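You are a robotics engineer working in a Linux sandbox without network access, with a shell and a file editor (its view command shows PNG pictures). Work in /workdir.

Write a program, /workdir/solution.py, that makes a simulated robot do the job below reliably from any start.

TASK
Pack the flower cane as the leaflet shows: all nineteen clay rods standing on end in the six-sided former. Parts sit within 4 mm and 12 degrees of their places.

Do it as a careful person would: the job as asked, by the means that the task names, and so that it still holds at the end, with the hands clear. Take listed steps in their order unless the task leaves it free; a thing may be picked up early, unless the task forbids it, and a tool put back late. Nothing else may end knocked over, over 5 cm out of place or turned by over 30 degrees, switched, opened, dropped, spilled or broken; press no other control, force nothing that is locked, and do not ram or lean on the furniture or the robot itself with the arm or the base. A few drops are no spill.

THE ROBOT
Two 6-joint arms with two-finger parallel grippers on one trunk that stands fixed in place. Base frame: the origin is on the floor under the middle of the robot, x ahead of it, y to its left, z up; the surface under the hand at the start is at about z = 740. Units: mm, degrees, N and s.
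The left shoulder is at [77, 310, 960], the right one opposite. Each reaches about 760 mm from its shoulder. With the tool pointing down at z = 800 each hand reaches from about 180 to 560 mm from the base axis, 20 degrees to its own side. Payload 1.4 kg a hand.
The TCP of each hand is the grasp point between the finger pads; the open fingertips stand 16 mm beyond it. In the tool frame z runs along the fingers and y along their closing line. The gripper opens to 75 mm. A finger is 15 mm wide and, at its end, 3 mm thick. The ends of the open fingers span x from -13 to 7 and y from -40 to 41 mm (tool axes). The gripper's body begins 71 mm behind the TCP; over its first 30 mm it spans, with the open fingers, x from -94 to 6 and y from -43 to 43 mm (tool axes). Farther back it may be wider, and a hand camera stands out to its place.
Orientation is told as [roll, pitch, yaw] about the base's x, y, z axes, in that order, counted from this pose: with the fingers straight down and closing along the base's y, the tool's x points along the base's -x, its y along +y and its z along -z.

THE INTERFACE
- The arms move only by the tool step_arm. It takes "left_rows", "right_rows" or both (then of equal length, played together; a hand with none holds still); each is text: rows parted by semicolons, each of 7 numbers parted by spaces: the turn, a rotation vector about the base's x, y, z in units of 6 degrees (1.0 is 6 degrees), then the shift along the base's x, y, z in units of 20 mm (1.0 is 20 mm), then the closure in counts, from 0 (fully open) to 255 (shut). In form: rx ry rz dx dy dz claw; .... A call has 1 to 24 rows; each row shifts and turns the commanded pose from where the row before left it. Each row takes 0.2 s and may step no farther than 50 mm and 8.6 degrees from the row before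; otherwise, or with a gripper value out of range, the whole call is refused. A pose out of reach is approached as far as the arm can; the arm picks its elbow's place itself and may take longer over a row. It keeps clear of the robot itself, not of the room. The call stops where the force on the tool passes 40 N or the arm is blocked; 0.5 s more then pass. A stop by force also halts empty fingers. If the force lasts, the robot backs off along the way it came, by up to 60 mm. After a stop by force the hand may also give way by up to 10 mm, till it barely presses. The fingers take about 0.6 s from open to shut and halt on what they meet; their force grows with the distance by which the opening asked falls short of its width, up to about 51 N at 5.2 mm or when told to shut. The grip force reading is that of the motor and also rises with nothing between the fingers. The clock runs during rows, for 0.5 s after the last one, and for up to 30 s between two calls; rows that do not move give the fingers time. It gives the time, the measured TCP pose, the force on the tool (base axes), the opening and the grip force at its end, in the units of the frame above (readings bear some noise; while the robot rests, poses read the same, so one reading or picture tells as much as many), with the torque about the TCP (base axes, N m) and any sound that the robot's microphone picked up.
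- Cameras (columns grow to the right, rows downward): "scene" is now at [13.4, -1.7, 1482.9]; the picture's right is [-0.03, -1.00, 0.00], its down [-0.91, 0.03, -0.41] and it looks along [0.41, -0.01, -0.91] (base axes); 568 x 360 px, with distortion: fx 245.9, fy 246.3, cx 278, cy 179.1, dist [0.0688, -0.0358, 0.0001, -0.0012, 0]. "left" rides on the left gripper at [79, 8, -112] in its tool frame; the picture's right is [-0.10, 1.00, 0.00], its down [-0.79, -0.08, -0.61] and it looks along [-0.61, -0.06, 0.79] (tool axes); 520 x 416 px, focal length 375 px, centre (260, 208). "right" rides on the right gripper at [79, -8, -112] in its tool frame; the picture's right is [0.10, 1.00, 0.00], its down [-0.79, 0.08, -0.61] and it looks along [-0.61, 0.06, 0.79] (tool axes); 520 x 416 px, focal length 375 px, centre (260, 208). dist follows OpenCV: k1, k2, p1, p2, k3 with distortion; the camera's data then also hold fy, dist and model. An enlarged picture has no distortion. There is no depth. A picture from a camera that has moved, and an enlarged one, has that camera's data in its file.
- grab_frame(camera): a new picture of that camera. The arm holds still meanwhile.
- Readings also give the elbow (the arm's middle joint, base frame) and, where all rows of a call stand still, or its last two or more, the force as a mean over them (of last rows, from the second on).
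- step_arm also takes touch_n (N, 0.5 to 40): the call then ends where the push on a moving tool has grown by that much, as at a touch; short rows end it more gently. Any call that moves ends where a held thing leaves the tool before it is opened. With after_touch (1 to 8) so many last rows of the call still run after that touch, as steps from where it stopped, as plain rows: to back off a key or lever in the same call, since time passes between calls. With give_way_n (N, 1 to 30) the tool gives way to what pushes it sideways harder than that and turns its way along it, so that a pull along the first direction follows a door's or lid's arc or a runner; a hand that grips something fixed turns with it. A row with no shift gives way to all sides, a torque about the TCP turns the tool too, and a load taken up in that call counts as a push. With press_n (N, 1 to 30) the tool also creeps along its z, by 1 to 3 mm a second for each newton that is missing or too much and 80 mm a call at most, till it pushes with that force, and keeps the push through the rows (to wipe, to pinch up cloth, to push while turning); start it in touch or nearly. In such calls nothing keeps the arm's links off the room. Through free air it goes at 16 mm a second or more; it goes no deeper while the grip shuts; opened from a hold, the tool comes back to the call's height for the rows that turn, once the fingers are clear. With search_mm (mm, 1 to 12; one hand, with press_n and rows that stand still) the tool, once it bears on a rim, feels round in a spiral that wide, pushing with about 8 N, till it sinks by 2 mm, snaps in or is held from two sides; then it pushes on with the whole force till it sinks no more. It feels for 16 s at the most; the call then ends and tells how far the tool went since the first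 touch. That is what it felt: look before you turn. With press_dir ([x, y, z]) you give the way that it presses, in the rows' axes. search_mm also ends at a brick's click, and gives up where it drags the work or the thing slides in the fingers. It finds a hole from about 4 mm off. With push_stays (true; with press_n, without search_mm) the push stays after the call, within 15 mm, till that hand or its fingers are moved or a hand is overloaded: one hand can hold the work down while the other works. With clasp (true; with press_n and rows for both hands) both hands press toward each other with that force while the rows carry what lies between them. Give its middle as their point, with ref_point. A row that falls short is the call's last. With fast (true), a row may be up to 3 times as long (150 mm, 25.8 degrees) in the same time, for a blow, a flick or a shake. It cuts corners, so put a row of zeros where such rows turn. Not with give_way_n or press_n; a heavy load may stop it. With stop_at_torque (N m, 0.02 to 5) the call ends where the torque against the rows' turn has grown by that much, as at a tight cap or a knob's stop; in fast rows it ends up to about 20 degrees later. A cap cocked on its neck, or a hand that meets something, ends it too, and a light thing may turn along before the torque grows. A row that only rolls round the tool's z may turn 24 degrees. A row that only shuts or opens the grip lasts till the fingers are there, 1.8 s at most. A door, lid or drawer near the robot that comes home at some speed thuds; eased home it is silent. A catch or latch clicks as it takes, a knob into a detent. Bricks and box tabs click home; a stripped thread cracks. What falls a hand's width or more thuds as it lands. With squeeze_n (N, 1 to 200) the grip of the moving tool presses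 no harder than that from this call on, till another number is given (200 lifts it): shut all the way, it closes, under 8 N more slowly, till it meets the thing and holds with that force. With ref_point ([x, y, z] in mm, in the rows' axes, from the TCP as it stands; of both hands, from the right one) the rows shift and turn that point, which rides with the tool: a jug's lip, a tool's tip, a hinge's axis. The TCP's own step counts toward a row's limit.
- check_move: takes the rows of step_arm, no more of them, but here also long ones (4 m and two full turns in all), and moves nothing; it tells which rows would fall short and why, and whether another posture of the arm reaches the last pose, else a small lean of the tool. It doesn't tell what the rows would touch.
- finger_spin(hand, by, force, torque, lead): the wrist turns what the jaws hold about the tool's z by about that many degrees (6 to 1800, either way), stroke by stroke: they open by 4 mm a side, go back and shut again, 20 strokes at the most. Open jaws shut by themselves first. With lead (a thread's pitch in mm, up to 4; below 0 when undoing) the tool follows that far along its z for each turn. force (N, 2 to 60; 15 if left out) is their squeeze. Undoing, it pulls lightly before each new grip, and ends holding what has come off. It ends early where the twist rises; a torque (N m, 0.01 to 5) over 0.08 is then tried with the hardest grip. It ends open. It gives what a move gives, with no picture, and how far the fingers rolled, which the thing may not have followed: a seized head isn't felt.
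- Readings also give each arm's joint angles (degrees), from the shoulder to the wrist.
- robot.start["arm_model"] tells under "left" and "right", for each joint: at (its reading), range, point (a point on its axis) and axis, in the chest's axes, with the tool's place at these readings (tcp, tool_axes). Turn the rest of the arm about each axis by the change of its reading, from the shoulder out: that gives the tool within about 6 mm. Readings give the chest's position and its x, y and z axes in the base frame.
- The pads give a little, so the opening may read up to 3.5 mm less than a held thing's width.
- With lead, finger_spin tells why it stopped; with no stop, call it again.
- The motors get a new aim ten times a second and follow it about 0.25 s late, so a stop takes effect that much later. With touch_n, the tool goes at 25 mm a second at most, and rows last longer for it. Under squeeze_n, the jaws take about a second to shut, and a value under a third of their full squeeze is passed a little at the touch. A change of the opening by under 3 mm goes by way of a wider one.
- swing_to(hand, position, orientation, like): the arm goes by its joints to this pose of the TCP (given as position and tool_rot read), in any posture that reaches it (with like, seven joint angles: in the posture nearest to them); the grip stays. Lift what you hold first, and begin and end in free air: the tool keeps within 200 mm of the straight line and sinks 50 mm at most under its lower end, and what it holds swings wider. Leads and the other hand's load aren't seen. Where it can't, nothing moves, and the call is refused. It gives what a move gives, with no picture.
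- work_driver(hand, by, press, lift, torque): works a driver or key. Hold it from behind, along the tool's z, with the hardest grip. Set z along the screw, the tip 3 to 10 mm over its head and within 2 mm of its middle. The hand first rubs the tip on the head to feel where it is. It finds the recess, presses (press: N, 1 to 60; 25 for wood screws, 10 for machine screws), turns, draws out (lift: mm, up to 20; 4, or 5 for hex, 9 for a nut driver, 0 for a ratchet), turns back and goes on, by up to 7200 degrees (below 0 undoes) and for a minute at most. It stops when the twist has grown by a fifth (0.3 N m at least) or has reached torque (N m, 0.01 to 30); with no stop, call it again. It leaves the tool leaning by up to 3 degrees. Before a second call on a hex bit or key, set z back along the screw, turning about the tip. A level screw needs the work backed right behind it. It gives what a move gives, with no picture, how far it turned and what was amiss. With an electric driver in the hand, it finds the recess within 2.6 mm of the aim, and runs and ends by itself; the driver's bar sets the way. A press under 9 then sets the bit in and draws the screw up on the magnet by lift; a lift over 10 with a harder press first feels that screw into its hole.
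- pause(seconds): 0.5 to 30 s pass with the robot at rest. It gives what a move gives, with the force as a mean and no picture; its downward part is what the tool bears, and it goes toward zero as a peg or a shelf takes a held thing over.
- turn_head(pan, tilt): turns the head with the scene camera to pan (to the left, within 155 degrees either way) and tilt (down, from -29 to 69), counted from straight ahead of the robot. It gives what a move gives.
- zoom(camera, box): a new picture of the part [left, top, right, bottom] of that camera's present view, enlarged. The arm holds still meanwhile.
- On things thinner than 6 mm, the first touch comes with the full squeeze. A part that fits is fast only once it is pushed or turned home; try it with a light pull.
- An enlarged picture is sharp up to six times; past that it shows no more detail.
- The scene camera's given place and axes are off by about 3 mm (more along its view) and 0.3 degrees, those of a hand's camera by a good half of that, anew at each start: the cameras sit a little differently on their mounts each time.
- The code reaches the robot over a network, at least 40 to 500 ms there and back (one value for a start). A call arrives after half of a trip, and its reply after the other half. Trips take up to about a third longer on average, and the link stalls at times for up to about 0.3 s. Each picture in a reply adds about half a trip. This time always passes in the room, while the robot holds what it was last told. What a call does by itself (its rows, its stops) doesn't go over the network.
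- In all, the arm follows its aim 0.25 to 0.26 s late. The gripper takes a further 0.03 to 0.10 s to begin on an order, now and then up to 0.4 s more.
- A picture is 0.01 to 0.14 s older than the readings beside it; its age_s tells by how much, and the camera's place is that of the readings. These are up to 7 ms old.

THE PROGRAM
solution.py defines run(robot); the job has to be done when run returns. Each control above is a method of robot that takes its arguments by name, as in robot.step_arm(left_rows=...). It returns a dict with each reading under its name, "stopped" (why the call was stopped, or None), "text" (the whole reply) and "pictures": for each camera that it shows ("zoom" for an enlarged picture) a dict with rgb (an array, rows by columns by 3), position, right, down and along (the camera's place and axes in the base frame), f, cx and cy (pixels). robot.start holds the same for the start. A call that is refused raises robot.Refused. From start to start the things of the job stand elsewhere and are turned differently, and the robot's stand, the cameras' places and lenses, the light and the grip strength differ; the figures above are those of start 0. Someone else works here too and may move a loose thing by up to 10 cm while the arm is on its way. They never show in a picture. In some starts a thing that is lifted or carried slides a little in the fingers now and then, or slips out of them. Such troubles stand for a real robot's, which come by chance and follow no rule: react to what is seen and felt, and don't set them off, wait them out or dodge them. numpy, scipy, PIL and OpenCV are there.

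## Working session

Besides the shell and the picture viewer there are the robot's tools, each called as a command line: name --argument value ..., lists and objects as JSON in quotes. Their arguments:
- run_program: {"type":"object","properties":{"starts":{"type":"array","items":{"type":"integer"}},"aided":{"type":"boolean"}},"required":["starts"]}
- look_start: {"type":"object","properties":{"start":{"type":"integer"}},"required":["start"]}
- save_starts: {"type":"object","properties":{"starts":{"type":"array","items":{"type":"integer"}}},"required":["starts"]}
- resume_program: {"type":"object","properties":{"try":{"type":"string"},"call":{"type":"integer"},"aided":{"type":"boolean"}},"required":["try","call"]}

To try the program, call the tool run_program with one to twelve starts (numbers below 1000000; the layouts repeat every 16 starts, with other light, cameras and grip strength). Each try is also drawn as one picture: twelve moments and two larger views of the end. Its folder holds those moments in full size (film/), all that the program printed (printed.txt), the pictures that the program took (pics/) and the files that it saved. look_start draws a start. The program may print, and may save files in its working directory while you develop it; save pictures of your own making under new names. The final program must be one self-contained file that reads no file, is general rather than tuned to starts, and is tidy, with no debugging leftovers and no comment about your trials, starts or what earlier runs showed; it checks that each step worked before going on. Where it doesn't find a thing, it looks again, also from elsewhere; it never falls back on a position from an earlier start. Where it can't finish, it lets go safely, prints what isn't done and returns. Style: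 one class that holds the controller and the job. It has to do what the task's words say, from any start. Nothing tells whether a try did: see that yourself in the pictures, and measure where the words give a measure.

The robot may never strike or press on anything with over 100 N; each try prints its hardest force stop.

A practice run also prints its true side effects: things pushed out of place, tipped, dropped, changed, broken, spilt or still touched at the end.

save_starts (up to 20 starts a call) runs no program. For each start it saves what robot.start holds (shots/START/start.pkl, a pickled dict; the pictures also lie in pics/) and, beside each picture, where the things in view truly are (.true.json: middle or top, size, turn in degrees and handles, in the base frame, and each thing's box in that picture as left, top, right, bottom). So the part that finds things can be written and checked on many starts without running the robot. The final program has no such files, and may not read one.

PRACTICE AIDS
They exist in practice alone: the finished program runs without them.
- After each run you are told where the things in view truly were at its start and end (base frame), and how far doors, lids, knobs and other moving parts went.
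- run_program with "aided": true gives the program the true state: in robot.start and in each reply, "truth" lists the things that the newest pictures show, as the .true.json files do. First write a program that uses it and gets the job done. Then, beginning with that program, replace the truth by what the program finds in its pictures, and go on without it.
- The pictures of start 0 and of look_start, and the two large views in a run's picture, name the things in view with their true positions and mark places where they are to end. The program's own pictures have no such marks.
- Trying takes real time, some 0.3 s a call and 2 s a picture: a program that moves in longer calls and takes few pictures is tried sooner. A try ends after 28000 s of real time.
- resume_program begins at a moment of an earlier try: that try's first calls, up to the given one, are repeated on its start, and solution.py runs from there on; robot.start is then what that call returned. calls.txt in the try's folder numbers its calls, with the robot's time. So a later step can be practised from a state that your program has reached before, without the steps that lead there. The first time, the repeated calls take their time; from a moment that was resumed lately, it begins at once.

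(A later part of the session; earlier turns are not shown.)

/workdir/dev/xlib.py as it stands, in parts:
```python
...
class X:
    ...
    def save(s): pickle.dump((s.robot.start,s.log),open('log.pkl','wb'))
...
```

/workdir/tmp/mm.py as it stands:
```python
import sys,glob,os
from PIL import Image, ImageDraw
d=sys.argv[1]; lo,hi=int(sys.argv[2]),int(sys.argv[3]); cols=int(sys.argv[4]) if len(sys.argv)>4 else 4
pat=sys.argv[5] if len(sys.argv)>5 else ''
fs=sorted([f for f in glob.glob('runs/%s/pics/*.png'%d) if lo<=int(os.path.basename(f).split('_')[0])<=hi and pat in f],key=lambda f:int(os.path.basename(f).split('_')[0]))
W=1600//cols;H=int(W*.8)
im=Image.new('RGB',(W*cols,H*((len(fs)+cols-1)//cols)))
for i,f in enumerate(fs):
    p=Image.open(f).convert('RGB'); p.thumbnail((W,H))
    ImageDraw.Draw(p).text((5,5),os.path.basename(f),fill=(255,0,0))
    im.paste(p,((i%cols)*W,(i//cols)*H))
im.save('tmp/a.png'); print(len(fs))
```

run_program --starts '[508,524,496,497,498,499,501,504,505,506,507,510]'

```text
start 508: the program ran to its end; ended at 1980 s after 916 calls; force stops 0; side effects: none; picture: runs/042_start508/film.png
truly, at the start (base frame, mm): petal rod middle [258.0, 41.0, 763.0], turned -123.0 degrees; petal rod middle [282.0, 92.0, 763.0], turned -126.0 degrees; petal rod middle [306.0, 144.0, 763.0], turned -125.0 degrees; petal rod middle [326.0, 9.0, 763.0], turned -106.0 degrees; petal rod middle [350.0, 61.0, 763.0], turned -123.0 degrees; petal rod middle [374.0, 112.0, 763.0], turned -118.0 degrees; leaf rod middle [331.0, 197.0, 763.0], turned -126.0 degrees; leaf rod middle [356.0, 251.0, 763.0], turned -127.0 degrees; leaf rod middle [431.0, -411.0, 763.0], turned -93.0 degrees; leaf rod middle [504.0, -428.0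, 763.0], turned -105.0 degrees; leaf rod middle [361.0, -432.0, 746.0], turned 58.0 degrees; filler rod middle [470.0, -242.0, 763.0], turned -115.0 degrees; filler rod middle [457.0, -298.0, 763.0], turned -98.0 degrees; filler rod middle [444.0, -353.0, 763.0], turned -111.0 degrees; filler rod middle [548.0, -261.0, 763.0], turned -107.0 degrees; filler rod middle [535.0, -316.0, 763.0], turned -104.0 degrees
truly, at the end (base frame, mm): petal rod middle [443.0, 23.0, 757.0], turned 60.0 degrees; petal rod middle [282.0, 92.0, 763.0], turned -126.0 degrees; petal rod middle [306.0, 144.0, 763.0], turned -125.0 degrees; petal rod middle [326.0, 9.0, 763.0], turned -106.0 degrees; petal rod middle [350.0, 61.0, 763.0], turned -123.0 degrees; petal rod middle [374.0, 112.0, 763.0], turned -118.0 degrees; leaf rod middle [446.0, -68.0, 765.0], turned 120.0 degrees; leaf rod middle [484.0, -133.0, 765.0], turned -60.0 degrees; leaf rod middle [429.0, -99.0, 765.0], turned 175.0 degrees; leaf rod middle [289.0, -160.0, 757.0], turned -60.0 degrees; leaf rod middle [331.0, -80.0, 757.0], turned 120.0 degrees; leaf rod middle [371.0, -241.0, 757.0], turned -31.0 degrees; filler rod middle [451.0, 38.0, 757.0], turned 60.0 degrees; filler rod middle [497.0, -120.0, 765.0], turned -30.0 degrees; filler rod middle [466.0, -138.0, 765.0], turned -90.0 degrees; filler rod middle [432.0, -119.0, 765.0], turned -150.0 degrees
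Setback: the leaf rod isn't where it was.
Setback: the leaf rod isn't where it was.
Setback: no leaf rod can be taken.
Setback: no leaf rod can be taken.
Setback: no leaf rod can be taken.
Setback: no leaf rod can be taken.
Setback: no leaf rod can be taken.
Setback: no leaf rod can be taken.
Setback: no leaf rod can be taken.
Setback: no leaf rod can be taken.
Setback: no leaf rod can be taken.
Setback: no leaf rod can be taken.
Setback: no leaf rod can be taken.
Setback: no leaf rod can be taken.
Setback: no leaf rod can be taken.
Setback: no leaf rod can be taken.
Setback: no leaf rod can be taken.
Setback: no leaf rod can be taken.
Setback: no leaf rod can be taken.
Setback: no leaf rod can be taken.
Setback: no leaf rod can be taken.
Setback: no leaf rod can be taken.
Setback: no leaf rod can be taken.
Setback: no leaf rod can be taken.
Setback: no leaf rod can be taken.
Setback: no leaf rod can be taken.
Setback: no leaf rod can be taken.
Not done: 1 x filler not packed; 4 x leaf not packed; 6 x petal not packed; 1 x centre not packed.

start 524: the program ran to its end; ended at 1393 s after 643 calls; force stops 0; side effects: none; picture: runs/042_start524/film.png
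truly, at the start (base frame, mm): petal rod middle [258.0, 41.0, 763.0], turned -123.0 degrees; petal rod middle [282.0, 92.0, 763.0], turned -126.0 degrees; petal rod middle [306.0, 144.0, 763.0], turned -125.0 degrees; petal rod middle [326.0, 9.0, 763.0], turned -106.0 degrees; petal rod middle [350.0, 61.0, 763.0], turned -123.0 degrees; petal rod middle [374.0, 112.0, 763.0], turned -118.0 degrees; leaf rod middle [331.0, 197.0, 763.0], turned -126.0 degrees; leaf rod middle [399.0, 166.0, 763.0], turned -117.0 degrees; leaf rod middle [356.0, 251.0, 763.0], turned -127.0 degrees; leaf rod middle [431.0, -411.0, 763.0], turned -93.0 degrees; leaf rod middle [504.0, -428.0, 763.0], turned -105.0 degrees; leaf rod middle [361.0, -432.0, 746.0], turned 58.0 degrees; filler rod middle [470.0, -242.0, 763.0], turned -115.0 degrees; filler rod middle [457.0, -298.0, 763.0], turned -98.0 degrees; filler rod middle [444.0, -353.0, 763.0], turned -111.0 degrees; filler rod middle [548.0, -261.0, 763.0], turned -107.0 degrees
truly, at the end (base frame, mm): petal rod middle [483.0, -91.0, 765.0], turned 30.0 degrees; petal rod middle [465.0, -121.0, 765.0], turned -90.0 degrees; petal rod middle [447.0, -89.0, 765.0], turned 150.0 degrees; petal rod middle [483.0, -111.0, 765.0], turned -31.0 degrees; petal rod middle [467.0, -79.0, 765.0], turned 91.0 degrees; petal rod middle [447.0, -110.0, 765.0], turned -149.0 degrees; leaf rod middle [446.0, -67.0, 765.0], turned 119.0 degrees; leaf rod middle [483.0, -133.0, 765.0], turned -60.0 degrees; leaf rod middle [446.0, -133.0, 765.0], turned -118.0 degrees; leaf rod middle [484.0, -67.0, 765.0], turned 61.0 degrees; leaf rod middle [503.0, -100.0, 765.0], turned 2.0 degrees; leaf rod middle [427.0, -100.0, 765.0], turned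 178.0 degrees; filler rod middle [498.0, -81.0, 765.0], turned 30.0 degrees; filler rod middle [498.0, -119.0, 765.0], turned -30.0 degrees; filler rod middle [465.0, -62.0, 765.0], turned 90.0 degrees; filler rod middle [432.0, -119.0, 765.0], turned -150.0 degrees
All nineteen rods stand in their places.

start 496: the program ran to its end; ended at 1499 s after 706 calls; force stops 0; side effects: none; picture: runs/042_start496/film.png
truly, at the start (base frame, mm): petal rod middle [451.0, 44.0, 763.0], turned -76.0 degrees; petal rod middle [429.0, 97.0, 763.0], turned -79.0 degrees; petal rod middle [407.0, 149.0, 763.0], turned -78.0 degrees; petal rod middle [520.0, 73.0, 763.0], turned -58.0 degrees; petal rod middle [498.0, 126.0, 763.0], turned -75.0 degrees; petal rod middle [476.0, 178.0, 763.0], turned -70.0 degrees; leaf rod middle [384.0, 204.0, 763.0], turned -79.0 degrees; leaf rod middle [453.0, 233.0, 763.0], turned -70.0 degrees; leaf rod middle [361.0, 258.0, 763.0], turned -79.0 degrees; leaf rod middle [524.0, -411.0, 763.0], turned -72.0 degrees; leaf rod middle [598.0, -401.0, 763.0], turned -84.0 degrees; leaf rod middle [365.0, -475.0, 757.0], turned 169.0 degrees; filler rod middle [500.0, -239.0, 763.0], turned -94.0 degrees; filler rod middle [508.0, -296.0, 763.0], turned -77.0 degrees; filler rod middle [516.0, -352.0, 763.0], turned -90.0 degrees; filler rod middle [580.0, -228.0, 763.0], turned -86.0 degrees
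truly, at the end (base frame, mm): petal rod middle [533.0, -89.0, 765.0], turned 30.0 degrees; petal rod middle [533.0, -109.0, 765.0], turned -30.0 degrees; petal rod middle [514.0, -79.0, 765.0], turned 91.0 degrees; petal rod middle [516.0, -121.0, 765.0], turned -90.0 degrees; petal rod middle [497.0, -111.0, 765.0], turned -151.0 degrees; petal rod middle [497.0, -88.0, 765.0], turned 150.0 degrees; leaf rod middle [496.0, -67.0, 765.0], turned 120.0 degrees; leaf rod middle [477.0, -100.0, 765.0], turned -179.0 degrees; leaf rod middle [496.0, -133.0, 765.0], turned -120.0 degrees; leaf rod middle [534.0, -133.0, 765.0], turned -59.0 degrees; leaf rod middle [553.0, -99.0, 765.0], turned -2.0 degrees; leaf rod middle [534.0, -67.0, 765.0], turned 60.0 degrees; filler rod middle [514.0, -62.0, 765.0], turned 90.0 degrees; filler rod middle [548.0, -80.0, 765.0], turned 30.0 degrees; filler rod middle [549.0, -118.0, 765.0], turned -30.0 degrees; filler rod middle [515.0, -138.0, 765.0], turned -90.0 degrees
Setback: the leaf rod isn't where it was.
All nineteen rods stand in their places.

start 497: the program ran to its end; ended at 1599 s after 648 calls; force stops 0; side effects: none; picture: runs/042_start497/film.png
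truly, at the start (base frame, mm): petal rod middle [480.0, 104.0, 763.0], turned -91.0 degrees; petal rod middle [472.0, 161.0, 763.0], turned -94.0 degrees; petal rod middle [465.0, 217.0, 763.0], turned -93.0 degrees; petal rod middle [587.0, 123.0, 763.0], turned -170.0 degrees; petal rod middle [547.0, 171.0, 763.0], turned -90.0 degrees; petal rod middle [539.0, 227.0, 763.0], turned -86.0 degrees; leaf rod middle [457.0, 276.0, 763.0], turned -94.0 degrees; leaf rod middle [531.0, 286.0, 763.0], turned -85.0 degrees; leaf rod middle [449.0, 334.0, 763.0], turned -94.0 degrees; leaf rod middle [399.0, -361.0, 763.0], turned -73.0 degrees; leaf rod middle [473.0, -352.0, 763.0], turned -85.0 degrees; leaf rod middle [382.0, -468.0, 746.0], turned -172.0 degrees; filler rod middle [361.0, -193.0, 763.0], turned -19.0 degrees; filler rod middle [385.0, -245.0, 763.0], turned -78.0 degrees; filler rod middle [413.0, -305.0, 763.0], turned -86.0 degrees; filler rod middle [485.0, -181.0, 763.0], turned -122.0 degrees
truly, at the end (base frame, mm): petal rod middle [484.0, -60.0, 765.0], turned -29.0 degrees; petal rod middle [447.0, -60.0, 765.0], turned -150.0 degrees; petal rod middle [483.0, -39.0, 765.0], turned 30.0 degrees; petal rod middle [466.0, -29.0, 765.0], turned 90.0 degrees; petal rod middle [447.0, -38.0, 765.0], turned 150.0 degrees; petal rod middle [466.0, -71.0, 765.0], turned -90.0 degrees; leaf rod middle [484.0, -83.0, 765.0], turned -60.0 degrees; leaf rod middle [427.0, -50.0, 765.0], turned -180.0 degrees; leaf rod middle [446.0, -17.0, 765.0], turned 120.0 degrees; leaf rod middle [484.0, -17.0, 765.0], turned 61.0 degrees; leaf rod middle [503.0, -51.0, 765.0], turned 3.0 degrees; leaf rod middle [446.0, -83.0, 765.0], turned -120.0 degrees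; filler rod middle [499.0, -32.0, 765.0], turned 30.0 degrees; filler rod middle [497.0, -70.0, 765.0], turned -30.0 degrees; filler rod middle [466.0, -12.0, 765.0], turned 90.0 degrees; filler rod middle [432.0, -32.0, 765.0], turned 150.0 degrees
All nineteen rods stand in their places.

start 498: the program ran to its end; ended at 1509 s after 644 calls; force stops 0; side effects: none; picture: runs/042_start498/film.png
truly, at the start (base frame, mm): petal rod middle [361.0, 76.0, 763.0], turned -124.0 degrees; petal rod middle [386.0, 127.0, 763.0], turned -127.0 degrees; petal rod middle [410.0, 179.0, 763.0], turned -126.0 degrees; petal rod middle [429.0, 44.0, 763.0], turned -106.0 degrees; petal rod middle [453.0, 95.0, 763.0], turned -123.0 degrees; petal rod middle [478.0, 147.0, 763.0], turned -118.0 degrees; leaf rod middle [435.0, 232.0, 763.0], turned -126.0 degrees; leaf rod middle [503.0, 200.0, 763.0], turned -118.0 degrees; leaf rod middle [460.0, 285.0, 763.0], turned -127.0 degrees; leaf rod middle [334.0, -375.0, 763.0], turned -53.0 degrees; leaf rod middle [400.0, -341.0, 763.0], turned -64.0 degrees; leaf rod middle [361.0, -428.0, 763.0], turned -76.0 degrees; filler rod middle [242.0, -229.0, 763.0], turned -27.0 degrees; filler rod middle [280.0, -272.0, 763.0], turned -57.0 degrees; filler rod middle [307.0, -323.0, 763.0], turned -70.0 degrees; filler rod middle [325.0, -185.0, 763.0], turned -66.0 degrees
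truly, at the end (base frame, mm): petal rod middle [465.0, -79.0, 765.0], turned 90.0 degrees; petal rod middle [484.0, -90.0, 765.0], turned 30.0 degrees; petal rod middle [447.0, -109.0, 765.0], turned -150.0 degrees; petal rod middle [447.0, -88.0, 765.0], turned 150.0 degrees; petal rod middle [483.0, -110.0, 765.0], turned -36.0 degrees; petal rod middle [465.0, -121.0, 765.0], turned -90.0 degrees; leaf rod middle [447.0, -67.0, 765.0], turned 121.0 degrees; leaf rod middle [427.0, -100.0, 765.0], turned -180.0 degrees; leaf rod middle [446.0, -133.0, 765.0], turned -120.0 degrees; leaf rod middle [483.0, -133.0, 765.0], turned -58.0 degrees; leaf rod middle [484.0, -67.0, 765.0], turned 60.0 degrees; leaf rod middle [503.0, -100.0, 765.0], turned 0.0 degrees; filler rod middle [433.0, -119.0, 765.0], turned -150.0 degrees; filler rod middle [432.0, -81.0, 765.0], turned 150.0 degrees; filler rod middle [464.0, -138.0, 765.0], turned -90.0 degrees; filler rod middle [498.0, -81.0, 765.0], turned 30.0 degrees
All nineteen rods stand in their places.

start 499: the program ran to its end; ended at 1166 s after 556 calls; force stops 0; side effects: none; picture: runs/042_start499/film.png
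truly, at the start (base frame, mm): petal rod middle [523.0, 90.0, 763.0], turned -97.0 degrees; petal rod middle [522.0, 147.0, 763.0], turned -100.0 degrees; petal rod middle [521.0, 204.0, 763.0], turned -99.0 degrees; petal rod middle [598.0, 91.0, 763.0], turned -79.0 degrees; petal rod middle [597.0, 148.0, 763.0], turned -97.0 degrees; petal rod middle [596.0, 205.0, 763.0], turned -92.0 degrees; leaf rod middle [519.0, 263.0, 763.0], turned -100.0 degrees; leaf rod middle [595.0, 264.0, 763.0], turned -91.0 degrees; leaf rod middle [518.0, 322.0, 763.0], turned -101.0 degrees; leaf rod middle [408.0, -376.0, 763.0], turned -72.0 degrees; leaf rod middle [482.0, -366.0, 763.0], turned -83.0 degrees; leaf rod middle [385.0, -450.0, 763.0], turned -172.0 degrees; filler rod middle [383.0, -205.0, 763.0], turned -94.0 degrees; filler rod middle [391.0, -261.0, 763.0], turned -77.0 degrees; filler rod middle [399.0, -318.0, 763.0], turned -89.0 degrees; filler rod middle [462.0, -194.0, 763.0], turned -85.0 degrees
truly, at the end (base frame, mm): petal rod middle [523.0, 90.0, 763.0], turned -97.0 degrees; petal rod middle [522.0, 147.0, 763.0], turned -100.0 degrees; petal rod middle [521.0, 204.0, 763.0], turned -99.0 degrees; petal rod middle [598.0, 91.0, 763.0], turned -79.0 degrees; petal rod middle [597.0, 148.0, 763.0], turned -97.0 degrees; petal rod middle [596.0, 205.0, 763.0], turned -92.0 degrees; leaf rod middle [519.0, 263.0, 763.0], turned -100.0 degrees; leaf rod middle [595.0, 264.0, 763.0], turned -91.0 degrees; leaf rod middle [518.0, 322.0, 763.0], turned -101.0 degrees; leaf rod middle [576.0, -39.0, 759.0], turned 54.0 degrees; leaf rod middle [482.0, -366.0, 763.0], turned -83.0 degrees; leaf rod middle [385.0, -450.0, 763.0], turned -172.0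 degrees; filler rod middle [416.0, 80.0, 757.0], turned -120.0 degrees; filler rod middle [418.0, -79.0, 757.0], turned 119.0 degrees; filler rod middle [598.0, -70.0, 765.0], turned -30.0 degrees; filler rod middle [416.0, 1.0, 757.0], turned 60.0 degrees
Setback: no leaf rod can be taken.
Setback: no leaf rod can be taken.
Setback: no leaf rod can be taken.
Setback: no leaf rod can be taken.
Setback: no leaf rod can be taken.
Setback: no leaf rod can be taken.
Setback: no leaf rod can be taken.
Setback: no leaf rod can be taken.
Setback: no leaf rod can be taken.
Setback: no leaf rod can be taken.
Setback: no leaf rod can be taken.
Setback: no leaf rod can be taken.
Setback: no leaf rod can be taken.
Setback: no leaf rod can be taken.
Setback: no leaf rod can be taken.
Setback: no leaf rod can be taken.
Setback: no leaf rod can be taken.
Setback: no leaf rod can be taken.
Setback: no leaf rod can be taken.
Setback: no leaf rod can be taken.
Setback: no leaf rod can be taken.
Setback: no leaf rod can be taken.
Setback: no leaf rod can be taken.
Setback: no leaf rod can be taken.
Setback: no leaf rod can be taken.
Setback: no leaf rod can be taken.
Setback: no leaf rod can be taken.
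Setback: no leaf rod can be taken.
Setback: no leaf rod can be taken.
Setback: no leaf rod can be taken.
Not done: 6 x filler not packed; 6 x leaf not packed; 6 x petal not packed; 1 x centre not packed.

start 501: the program ran to its end; ended at 1508 s after 713 calls; force stops 0; side effects: none; picture: runs/042_start501/film.png
truly, at the start (base frame, mm): petal rod middle [303.0, 42.0, 763.0], turned -120.0 degrees; petal rod middle [325.0, 94.0, 763.0], turned -123.0 degrees; petal rod middle [346.0, 147.0, 763.0], turned -122.0 degrees; petal rod middle [373.0, 14.0, 763.0], turned -102.0 degrees; petal rod middle [394.0, 67.0, 763.0], turned -119.0 degrees; petal rod middle [415.0, 119.0, 763.0], turned -115.0 degrees; leaf rod middle [368.0, 202.0, 763.0], turned -123.0 degrees; leaf rod middle [437.0, 174.0, 763.0], turned -114.0 degrees; leaf rod middle [393.0, 269.0, 763.0], turned -125.0 degrees; leaf rod middle [349.0, -445.0, 763.0], turned -99.0 degrees; leaf rod middle [420.0, -470.0, 763.0], turned -111.0 degrees; leaf rod middle [261.0, -522.0, 746.0], turned -60.0 degrees; filler rod middle [406.0, -282.0, 763.0], turned -121.0 degrees; filler rod middle [387.0, -336.0, 763.0], turned -104.0 degrees; filler rod middle [369.0, -390.0, 763.0], turned -116.0 degrees; filler rod middle [481.0, -308.0, 763.0], turned -112.0 degrees
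truly, at the end (base frame, mm): petal rod middle [465.0, -171.0, 765.0], turned -92.0 degrees; petal rod middle [446.0, -160.0, 765.0], turned -150.0 degrees; petal rod middle [465.0, -129.0, 765.0], turned 90.0 degrees; petal rod middle [483.0, -162.0, 765.0], turned -30.0 degrees; petal rod middle [446.0, -140.0, 765.0], turned 150.0 degrees; petal rod middle [484.0, -140.0, 765.0], turned 30.0 degrees; leaf rod middle [503.0, -150.0, 765.0], turned 0.0 degrees; leaf rod middle [427.0, -150.0, 765.0], turned 180.0 degrees; leaf rod middle [446.0, -183.0, 765.0], turned -120.0 degrees; leaf rod middle [484.0, -117.0, 765.0], turned 60.0 degrees; leaf rod middle [446.0, -118.0, 765.0], turned 120.0 degrees; leaf rod middle [484.0, -183.0, 765.0], turned -60.0 degrees; filler rod middle [432.0, -130.0, 765.0], turned 150.0 degrees; filler rod middle [498.0, -131.0, 765.0], turned 30.0 degrees; filler rod middle [465.0, -188.0, 765.0], turned -90.0 degrees; filler rod middle [432.0, -169.0, 765.0], turned -150.0 degrees
All nineteen rods stand in their places.

start 504: the program ran to its end; ended at 1493 s after 708 calls; force stops 0; side effects: none; picture: runs/042_start504/film.png
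truly, at the start (base frame, mm): petal rod middle [356.0, 241.0, 763.0], turned -126.0 degrees; petal rod middle [382.0, 292.0, 763.0], turned -129.0 degrees; petal rod middle [408.0, 342.0, 763.0], turned -128.0 degrees; petal rod middle [422.0, 207.0, 763.0], turned -108.0 degrees; petal rod middle [449.0, 257.0, 763.0], turned -125.0 degrees; petal rod middle [475.0, 308.0, 763.0], turned -121.0 degrees; leaf rod middle [435.0, 395.0, 763.0], turned -129.0 degrees; leaf rod middle [462.0, 447.0, 763.0], turned -129.0 degrees; leaf rod middle [452.0, -244.0, 763.0], turned -103.0 degrees; leaf rod middle [522.0, -273.0, 763.0], turned -114.0 degrees; leaf rod middle [370.0, -283.0, 746.0], turned 55.0 degrees; filler rod middle [518.0, -84.0, 763.0], turned -124.0 degrees; filler rod middle [481.0, -125.0, 763.0], turned 69.0 degrees; filler rod middle [475.0, -189.0, 763.0], turned -120.0 degrees; filler rod middle [592.0, -114.0, 763.0], turned -116.0 degrees; filler rod middle [570.0, -167.0, 763.0], turned -113.0 degrees
truly, at the end (base frame, mm): petal rod middle [515.0, 29.0, 765.0], turned -90.0 degrees; petal rod middle [533.0, 61.0, 765.0], turned 30.0 degrees; petal rod middle [515.0, 71.0, 765.0], turned 90.0 degrees; petal rod middle [533.0, 40.0, 765.0], turned -30.0 degrees; petal rod middle [497.0, 62.0, 765.0], turned 150.0 degrees; petal rod middle [496.0, 41.0, 765.0], turned -150.0 degrees; leaf rod middle [495.0, 18.0, 765.0], turned -119.0 degrees; leaf rod middle [477.0, 51.0, 765.0], turned -179.0 degrees; leaf rod middle [497.0, 83.0, 765.0], turned 121.0 degrees; leaf rod middle [553.0, 50.0, 765.0], turned 2.0 degrees; leaf rod middle [534.0, 18.0, 765.0], turned -60.0 degrees; leaf rod middle [533.0, 83.0, 765.0], turned 60.0 degrees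; filler rod middle [482.0, 31.0, 765.0], turned -150.0 degrees; filler rod middle [547.0, 71.0, 765.0], turned 30.0 degrees; filler rod middle [482.0, 69.0, 765.0], turned 150.0 degrees; filler rod middle [515.0, 88.0, 765.0], turned 90.0 degrees
Setback: the leaf rod isn't where it was.
All nineteen rods stand in their places.

start 505: the program ran to its end; ended at 1567 s after 734 calls; force stops 0; side effects: none; picture: runs/042_start505/film.png
truly, at the start (base frame, mm): petal rod middle [494.0, -27.0, 763.0], turned -102.0 degrees; petal rod middle [497.0, 30.0, 763.0], turned -105.0 degrees; petal rod middle [500.0, 87.0, 763.0], turned -104.0 degrees; petal rod middle [569.0, -32.0, 763.0], turned -84.0 degrees; petal rod middle [572.0, 25.0, 763.0], turned -101.0 degrees; petal rod middle [575.0, 82.0, 763.0], turned -96.0 degrees; leaf rod middle [504.0, 145.0, 763.0], turned -104.0 degrees; leaf rod middle [579.0, 141.0, 763.0], turned -96.0 degrees; leaf rod middle [507.0, 204.0, 763.0], turned -105.0 degrees; leaf rod middle [485.0, -471.0, 763.0], turned -74.0 degrees; leaf rod middle [559.0, -463.0, 763.0], turned -85.0 degrees; leaf rod middle [378.0, -456.0, 757.0], turned 125.0 degrees; filler rod middle [466.0, -299.0, 763.0], turned -95.0 degrees; filler rod middle [472.0, -356.0, 763.0], turned -78.0 degrees; filler rod middle [478.0, -412.0, 763.0], turned -91.0 degrees; filler rod middle [545.0, -290.0, 763.0], turned -87.0 degrees
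truly, at the end (base frame, mm): petal rod middle [483.0, -161.0, 765.0], turned -30.0 degrees; petal rod middle [466.0, -170.0, 765.0], turned -92.0 degrees; petal rod middle [483.0, -141.0, 765.0], turned 31.0 degrees; petal rod middle [447.0, -140.0, 765.0], turned 150.0 degrees; petal rod middle [449.0, -161.0, 765.0], turned -153.0 degrees; petal rod middle [465.0, -129.0, 765.0], turned 90.0 degrees; leaf rod middle [427.0, -150.0, 765.0], turned -179.0 degrees; leaf rod middle [484.0, -183.0, 765.0], turned -60.0 degrees; leaf rod middle [503.0, -151.0, 765.0], turned 0.0 degrees; leaf rod middle [446.0, -117.0, 765.0], turned 120.0 degrees; leaf rod middle [446.0, -183.0, 765.0], turned -122.0 degrees; leaf rod middle [483.0, -118.0, 765.0], turned 63.0 degrees; filler rod middle [498.0, -131.0, 765.0], turned 29.0 degrees; filler rod middle [465.0, -112.0, 765.0], turned 90.0 degrees; filler rod middle [498.0, -170.0, 765.0], turned -30.0 degrees; filler rod middle [432.0, -130.0, 765.0], turned 150.0 degrees
All nineteen rods stand in their places.

start 506: the program ran to its end; ended at 2292 s after 937 calls; force stops 0; side effects: none; picture: runs/042_start506/film.png
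truly, at the start (base frame, mm): petal rod middle [433.0, 103.0, 763.0], turned -94.0 degrees; petal rod middle [429.0, 159.0, 763.0], turned -97.0 degrees; petal rod middle [424.0, 216.0, 763.0], turned -96.0 degrees; petal rod middle [508.0, 108.0, 763.0], turned -76.0 degrees; petal rod middle [504.0, 165.0, 763.0], turned -93.0 degrees; petal rod middle [499.0, 222.0, 763.0], turned -89.0 degrees; leaf rod middle [420.0, 275.0, 763.0], turned -97.0 degrees; leaf rod middle [495.0, 281.0, 763.0], turned -88.0 degrees; leaf rod middle [415.0, 334.0, 763.0], turned -97.0 degrees; leaf rod middle [502.0, -366.0, 763.0], turned -84.0 degrees; leaf rod middle [577.0, -372.0, 763.0], turned -95.0 degrees; leaf rod middle [498.0, -425.0, 763.0], turned -107.0 degrees; filler rod middle [514.0, -194.0, 763.0], turned -106.0 degrees; filler rod middle [510.0, -251.0, 763.0], turned -89.0 degrees; filler rod middle [522.0, -306.0, 763.0], turned 71.0 degrees; filler rod middle [594.0, -199.0, 763.0], turned -97.0 degrees
truly, at the end (base frame, mm): petal rod middle [447.0, -38.0, 765.0], turned 150.0 degrees; petal rod middle [466.0, -29.0, 765.0], turned 90.0 degrees; petal rod middle [483.0, -39.0, 765.0], turned 30.0 degrees; petal rod middle [483.0, -60.0, 765.0], turned -31.0 degrees; petal rod middle [446.0, -60.0, 765.0], turned -150.0 degrees; petal rod middle [465.0, -71.0, 765.0], turned -88.0 degrees; leaf rod middle [447.0, -17.0, 765.0], turned 121.0 degrees; leaf rod middle [446.0, -83.0, 765.0], turned -120.0 degrees; leaf rod middle [427.0, -49.0, 765.0], turned -179.0 degrees; leaf rod middle [484.0, -17.0, 765.0], turned 61.0 degrees; leaf rod middle [484.0, -83.0, 765.0], turned -60.0 degrees; leaf rod middle [503.0, -51.0, 765.0], turned -1.0 degrees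; filler rod middle [499.0, -32.0, 765.0], turned 30.0 degrees; filler rod middle [431.0, -68.0, 765.0], turned -150.0 degrees; filler rod middle [465.0, -12.0, 765.0], turned 90.0 degrees; filler rod middle [465.0, -88.0, 765.0], turned -90.0 degrees
Setback: the right arm stopped: stopped in row 10 (right hand): the held thing left the tool; the commanded pose is now the measured one.
Setback: the filler rod isn't where it was.
Setback: the filler rod isn't where it was.
Setback: the filler rod isn't where it was.
All nineteen rods stand in their places.

start 507: the program ran to its end; ended at 1783 s after 821 calls; force stops 0; side effects: none; picture: runs/042_start507/film.png
truly, at the start (base frame, mm): petal rod middle [328.0, 1.0, 763.0], turned -102.0 degrees; petal rod middle [331.0, 58.0, 763.0], turned -105.0 degrees; petal rod middle [335.0, 115.0, 763.0], turned -104.0 degrees; petal rod middle [403.0, -4.0, 763.0], turned -84.0 degrees; petal rod middle [406.0, 53.0, 763.0], turned -101.0 degrees; petal rod middle [410.0, 110.0, 763.0], turned -97.0 degrees; leaf rod middle [339.0, 173.0, 763.0], turned -105.0 degrees; leaf rod middle [414.0, 169.0, 763.0], turned -96.0 degrees; leaf rod middle [343.0, 232.0, 763.0], turned -105.0 degrees; leaf rod middle [424.0, -453.0, 763.0], turned -83.0 degrees; leaf rod middle [499.0, -457.0, 763.0], turned -94.0 degrees; leaf rod middle [314.0, -456.0, 757.0], turned -67.0 degrees; filler rod middle [433.0, -280.0, 763.0], turned -105.0 degrees; filler rod middle [430.0, -337.0, 763.0], turned -88.0 degrees; filler rod middle [427.0, -394.0, 763.0], turned -100.0 degrees; filler rod middle [513.0, -284.0, 763.0], turned -96.0 degrees
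truly, at the end (base frame, mm): petal rod middle [484.0, -140.0, 765.0], turned 30.0 degrees; petal rod middle [483.0, -161.0, 765.0], turned -30.0 degrees; petal rod middle [466.0, -129.0, 765.0], turned 90.0 degrees; petal rod middle [447.0, -138.0, 765.0], turned 150.0 degrees; petal rod middle [466.0, -171.0, 765.0], turned -90.0 degrees; petal rod middle [446.0, -160.0, 765.0], turned -150.0 degrees; leaf rod middle [446.0, -117.0, 765.0], turned 122.0 degrees; leaf rod middle [427.0, -150.0, 765.0], turned 180.0 degrees; leaf rod middle [503.0, -150.0, 765.0], turned 0.0 degrees; leaf rod middle [485.0, -117.0, 765.0], turned 61.0 degrees; leaf rod middle [446.0, -183.0, 765.0], turned -119.0 degrees; leaf rod middle [484.0, -183.0, 765.0], turned -59.0 degrees; filler rod middle [465.0, -112.0, 765.0], turned 90.0 degrees; filler rod middle [432.0, -132.0, 765.0], turned 150.0 degrees; filler rod middle [498.0, -169.0, 765.0], turned -30.0 degrees; filler rod middle [431.0, -168.0, 765.0], turned -150.0 degrees
Setback: the right arm stopped: stopped in row 9 (right hand): the held thing left the tool; the commanded pose is now the measured one.
Setback: the right arm stopped: stopped in row 11 (right hand): the held thing left the tool; the commanded pose is now the measured one.
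Setback: the leaf rod isn't where it was.
Setback: the left arm stopped: stopped in row 12 (left hand): the held thing left the tool; the commanded pose is now the measured one.
All nineteen rods stand in their places.

start 510: the program ran to its end; ended at 1547 s after 719 calls; force stops 0; side effects: none; picture: runs/042_start510/film.png
truly, at the start (base frame, mm): petal rod middle [470.0, 224.0, 763.0], turned -102.0 degrees; petal rod middle [474.0, 281.0, 763.0], turned -105.0 degrees; petal rod middle [478.0, 338.0, 763.0], turned -104.0 degrees; petal rod middle [545.0, 220.0, 763.0], turned -84.0 degrees; petal rod middle [549.0, 276.0, 763.0], turned -101.0 degrees; petal rod middle [553.0, 333.0, 763.0], turned -97.0 degrees; leaf rod middle [482.0, 397.0, 763.0], turned -105.0 degrees; leaf rod middle [557.0, 392.0, 763.0], turned -96.0 degrees; leaf rod middle [486.0, 456.0, 763.0], turned -106.0 degrees; leaf rod middle [436.0, -248.0, 763.0], turned -78.0 degrees; leaf rod middle [511.0, -246.0, 763.0], turned -89.0 degrees; leaf rod middle [325.0, -302.0, 757.0], turned 72.0 degrees; filler rod middle [430.0, -75.0, 763.0], turned -100.0 degrees; filler rod middle [432.0, -132.0, 763.0], turned -83.0 degrees; filler rod middle [434.0, -189.0, 763.0], turned -95.0 degrees; filler rod middle [509.0, -73.0, 763.0], turned -91.0 degrees
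truly, at the end (base frame, mm): petal rod middle [447.0, 39.0, 765.0], turned -150.0 degrees; petal rod middle [465.0, 71.0, 765.0], turned 91.0 degrees; petal rod middle [482.0, 40.0, 765.0], turned -31.0 degrees; petal rod middle [465.0, 29.0, 765.0], turned -89.0 degrees; petal rod middle [483.0, 60.0, 765.0], turned 31.0 degrees; petal rod middle [447.0, 60.0, 765.0], turned 150.0 degrees; leaf rod middle [503.0, 50.0, 765.0], turned 1.0 degrees; leaf rod middle [484.0, 17.0, 765.0], turned -60.0 degrees; leaf rod middle [445.0, 18.0, 765.0], turned -118.0 degrees; leaf rod middle [484.0, 83.0, 765.0], turned 59.0 degrees; leaf rod middle [445.0, 83.0, 765.0], turned 117.0 degrees; leaf rod middle [427.0, 51.0, 765.0], turned 180.0 degrees; filler rod middle [498.0, 69.0, 765.0], turned 30.0 degrees; filler rod middle [466.0, 12.0, 765.0], turned -90.0 degrees; filler rod middle [432.0, 31.0, 765.0], turned -150.0 degrees; filler rod middle [432.0, 69.0, 765.0], turned 150.0 degrees
All nineteen rods stand in their places.
```

```bash
cd /workdir; for r in 499 508; do awk '$4=="turn_head"' runs/042_start$r/calls.txt | head -6; ls runs/042_start$r/pics | grep scene.png | sort -n | head -7| tr '\n' ' '; echo; done; ls runs/042_start499/pics | grep png | sort -n | awk -F_ '$1>150 && $1<380' | tr '\n' ' '
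```

```text
6 12.5 s turn_head
325 746.1 s turn_head
333 762.6 s turn_head
341 778.5 s turn_head
349 794.6 s turn_head
357 811.7 s turn_head
000_scene.png 009_scene.png 374_scene.png 382_scene.png 390_scene.png 398_scene.png 406_scene.png 
6 13.2 s turn_head
515 1151.7 s turn_head
534 1193.1 s turn_head
605 1375.4 s turn_head
618 1401.5 s turn_head
631 1428.0 s turn_head
000_scene.png 009_scene.png 572_scene.png 591_scene.png 664_scene.png 677_scene.png 690_scene.png 
158_right.png 166_zoom.png 171_right.png 174_right.png 176_right.png 180_right.png 184_zoom.png 186_right.png 194_zoom.png 198_right.png 207_right.png 214_zoom.png 218_right.png 221_right.png 223_right.png 226_right.png 230_right.png 234_zoom.png 236_right.png 244_zoom.png 247_right.png 249_right.png 251_right.png 254_right.png 258_zoom.png 261_right.png 270_zoom.png 274_right.png 277_right.png 279_right.png 282_right.png 283_zoom.png 288_zoom.png 290_zoom.png 292_zoom.png 298_zoom.png 300_left.png 301_zoom.png 303_left.png 305_left.png 313_zoom.png 315_left.png 326_right.png 328_right.png 336_zoom.png 338_right.png 346_right.png 348_right.png 353_left.png 361_zoom.png 363_left.png 374_scene.png 375_zoom.png 376_zoom.png 377_zoom.png 378_zoom.png 379_zoom.png 
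```

View /workdir/runs/042_start499/film.png

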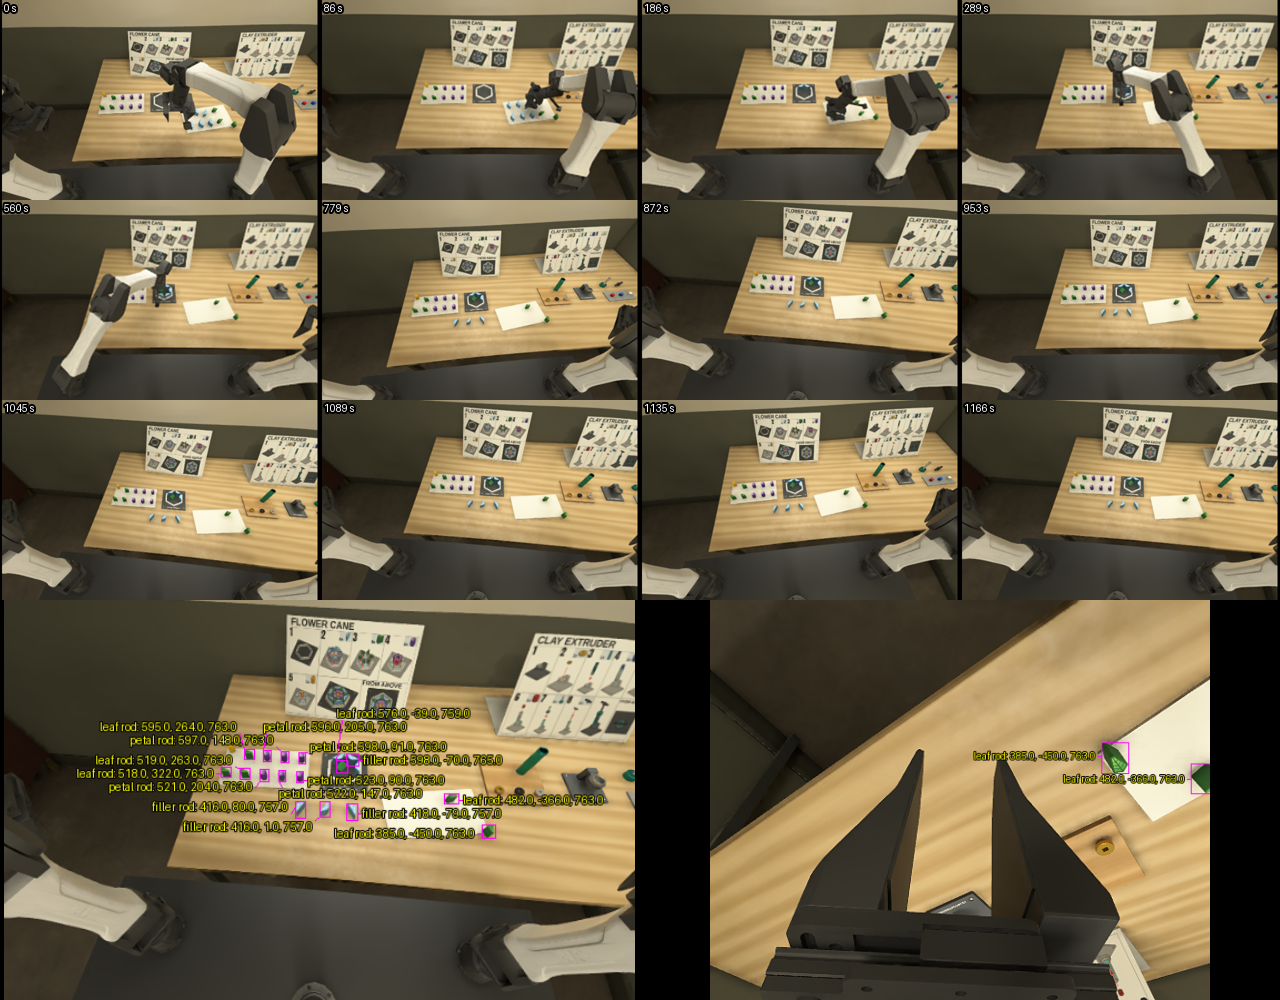

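View /workdir/runs/042_start508/film.png

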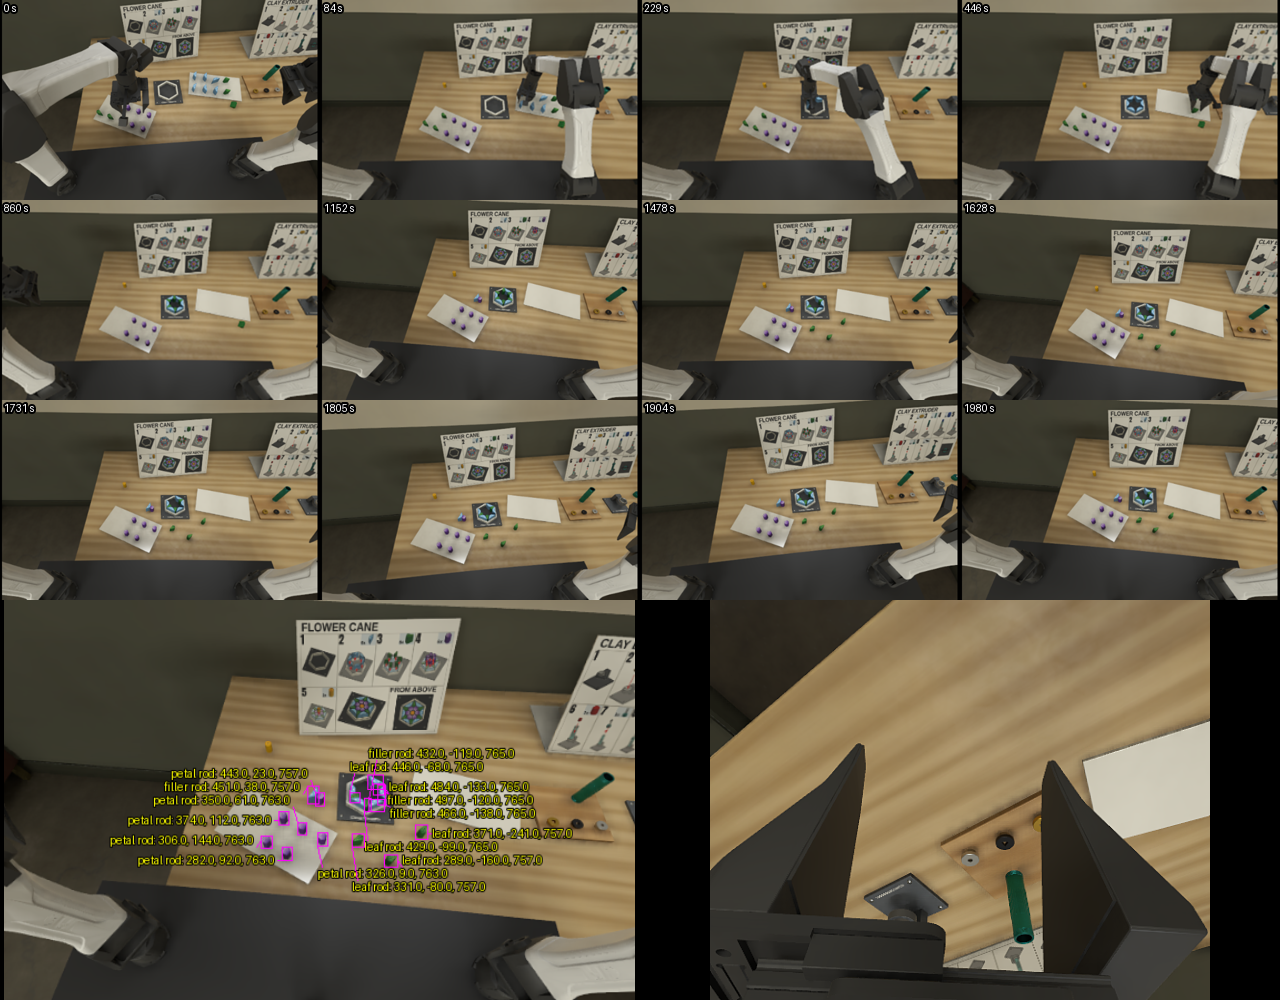

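```bash
cd /workdir && python tmp/mm.py 042_start499 258 305 4; cp tmp/a.png tmp/b.png; ls runs/042_start508/pics | grep png | sort -n | awk -F_ '$1>450 && $1<680' | tr '\n' ' '
```

```text
16
459_zoom.png 462_right.png 471_right.png 479_zoom.png 482_right.png 484_right.png 486_right.png 490_right.png 493_right.png 495_right.png 499_zoom.png 502_right.png 504_right.png 511_zoom.png 513_right.png 521_zoom.png 525_right.png 527_right.png 528_zoom.png 530_right.png 532_right.png 535_right.png 539_zoom.png 541_right.png 548_left.png 550_left.png 555_zoom.png 557_left.png 564_zoom.png 567_left.png 572_scene.png 573_zoom.png 574_zoom.png 575_zoom.png 576_zoom.png 577_zoom.png 578_zoom.png 581_zoom.png 583_right.png 584_zoom.png 586_right.png 591_scene.png 592_zoom.png 593_zoom.png 594_zoom.png 595_zoom.png 596_zoom.png 597_zoom.png 600_zoom.png 602_right.png 603_zoom.png 606_right.png 613_zoom.png 616_right.png 617_zoom.png 626_right.png 633_zoom.png 636_right.png 643_right.png 651_zoom.png 654_right.png 655_zoom.png 664_scene.png 665_zoom.png 666_zoom.png 667_zoom.png 668_zoom.png 669_zoom.png 670_zoom.png 673_zoom.png 677_scene.png 678_zoom.png 679_zoom.png 
```

View /workdir/tmp/b.png

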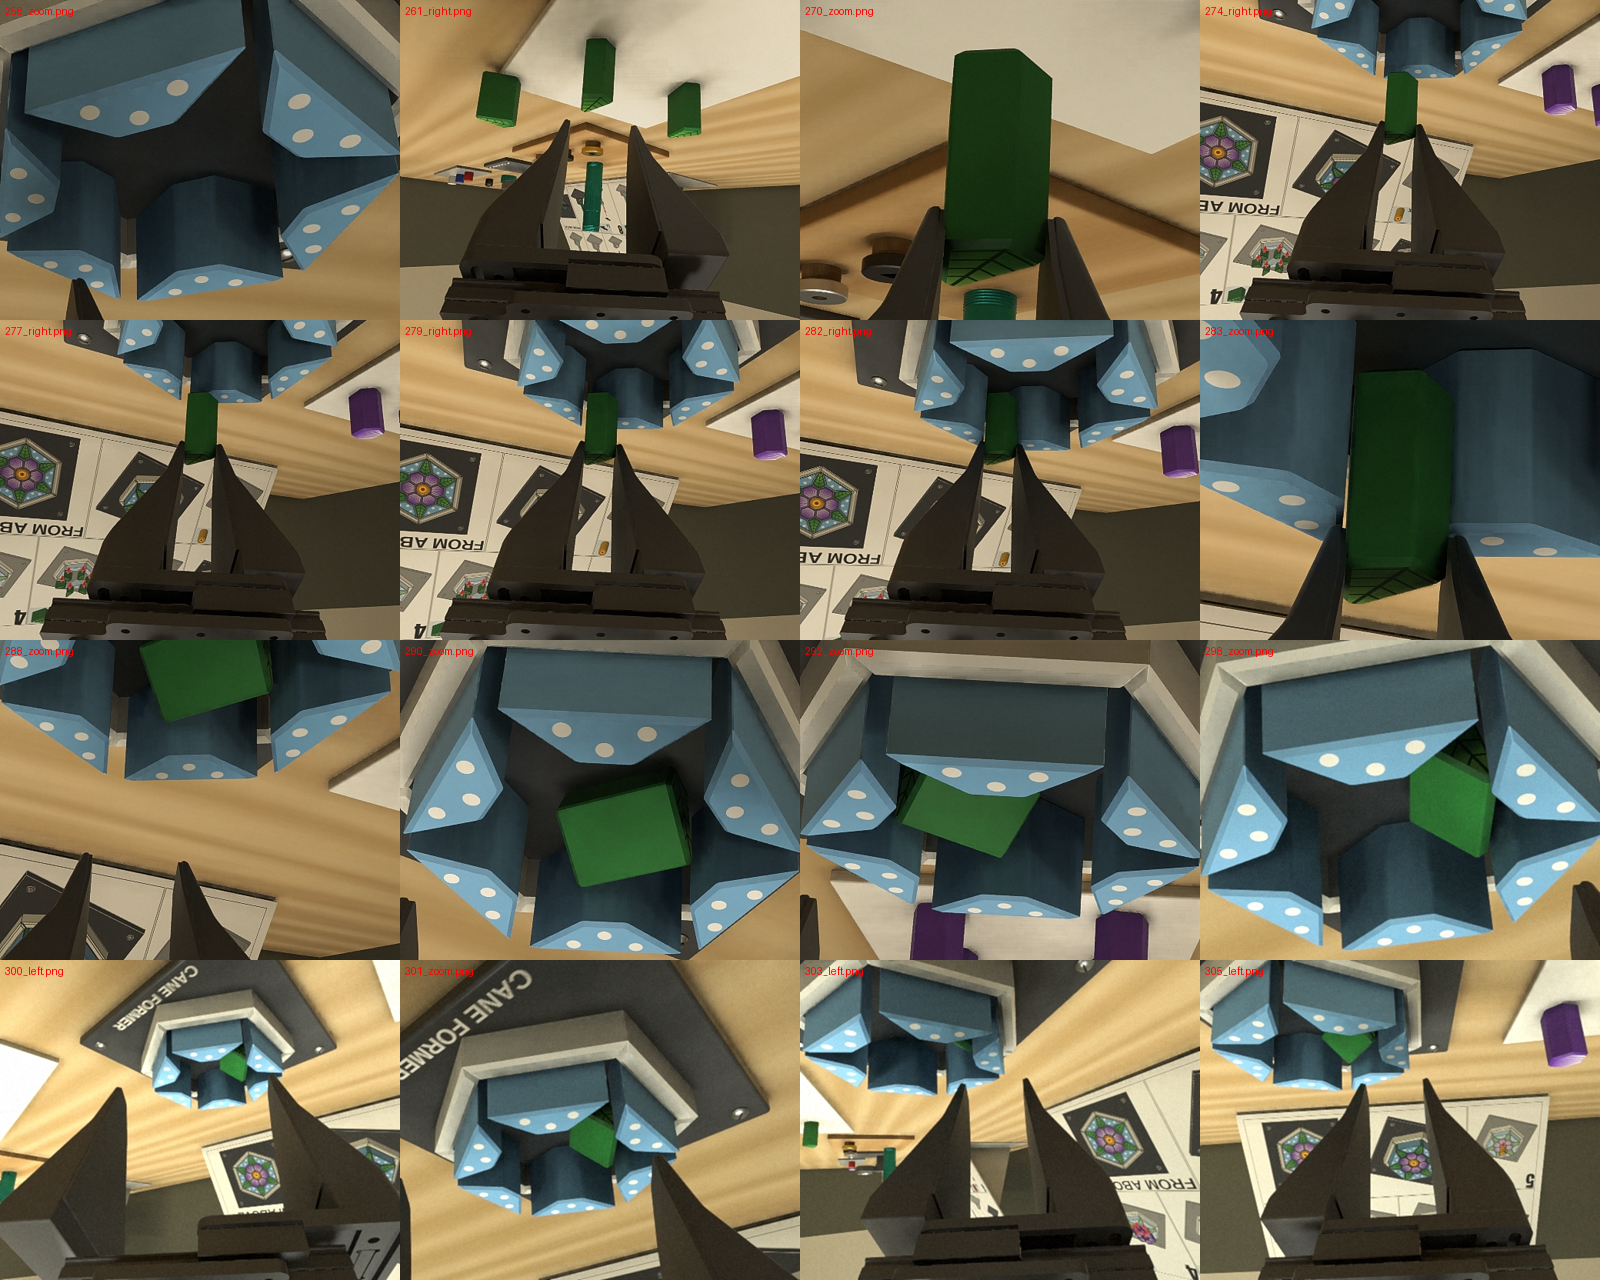

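```bash
cd /workdir && python tmp/mm.py 042_start508 484 567 5; cp tmp/a.png tmp/b.png; python tmp/mm.py 042_start508 581 676 5 '' >/dev/null; python - <<'E'
import glob,os
from PIL import Image, ImageDraw
ns=[581,583,584,586,600,602,603,606,616,617,626,636,651,654,655,673]
fs=[glob.glob('runs/042_start508/pics/%d_*.png'%n)[0] for n in ns]
W,H=400,320
im=Image.new('RGB',(W*4,H*4))
for i,f in enumerate(fs):
    p=Image.open(f).convert('RGB').resize((W,H));ImageDraw.Draw(p).text((5,5),os.path.basename(f),fill=(255,0,0));im.paste(p,((i%4)*W,(i//4)*H))
im.save('tmp/a.png')
E
```

```text
25
```

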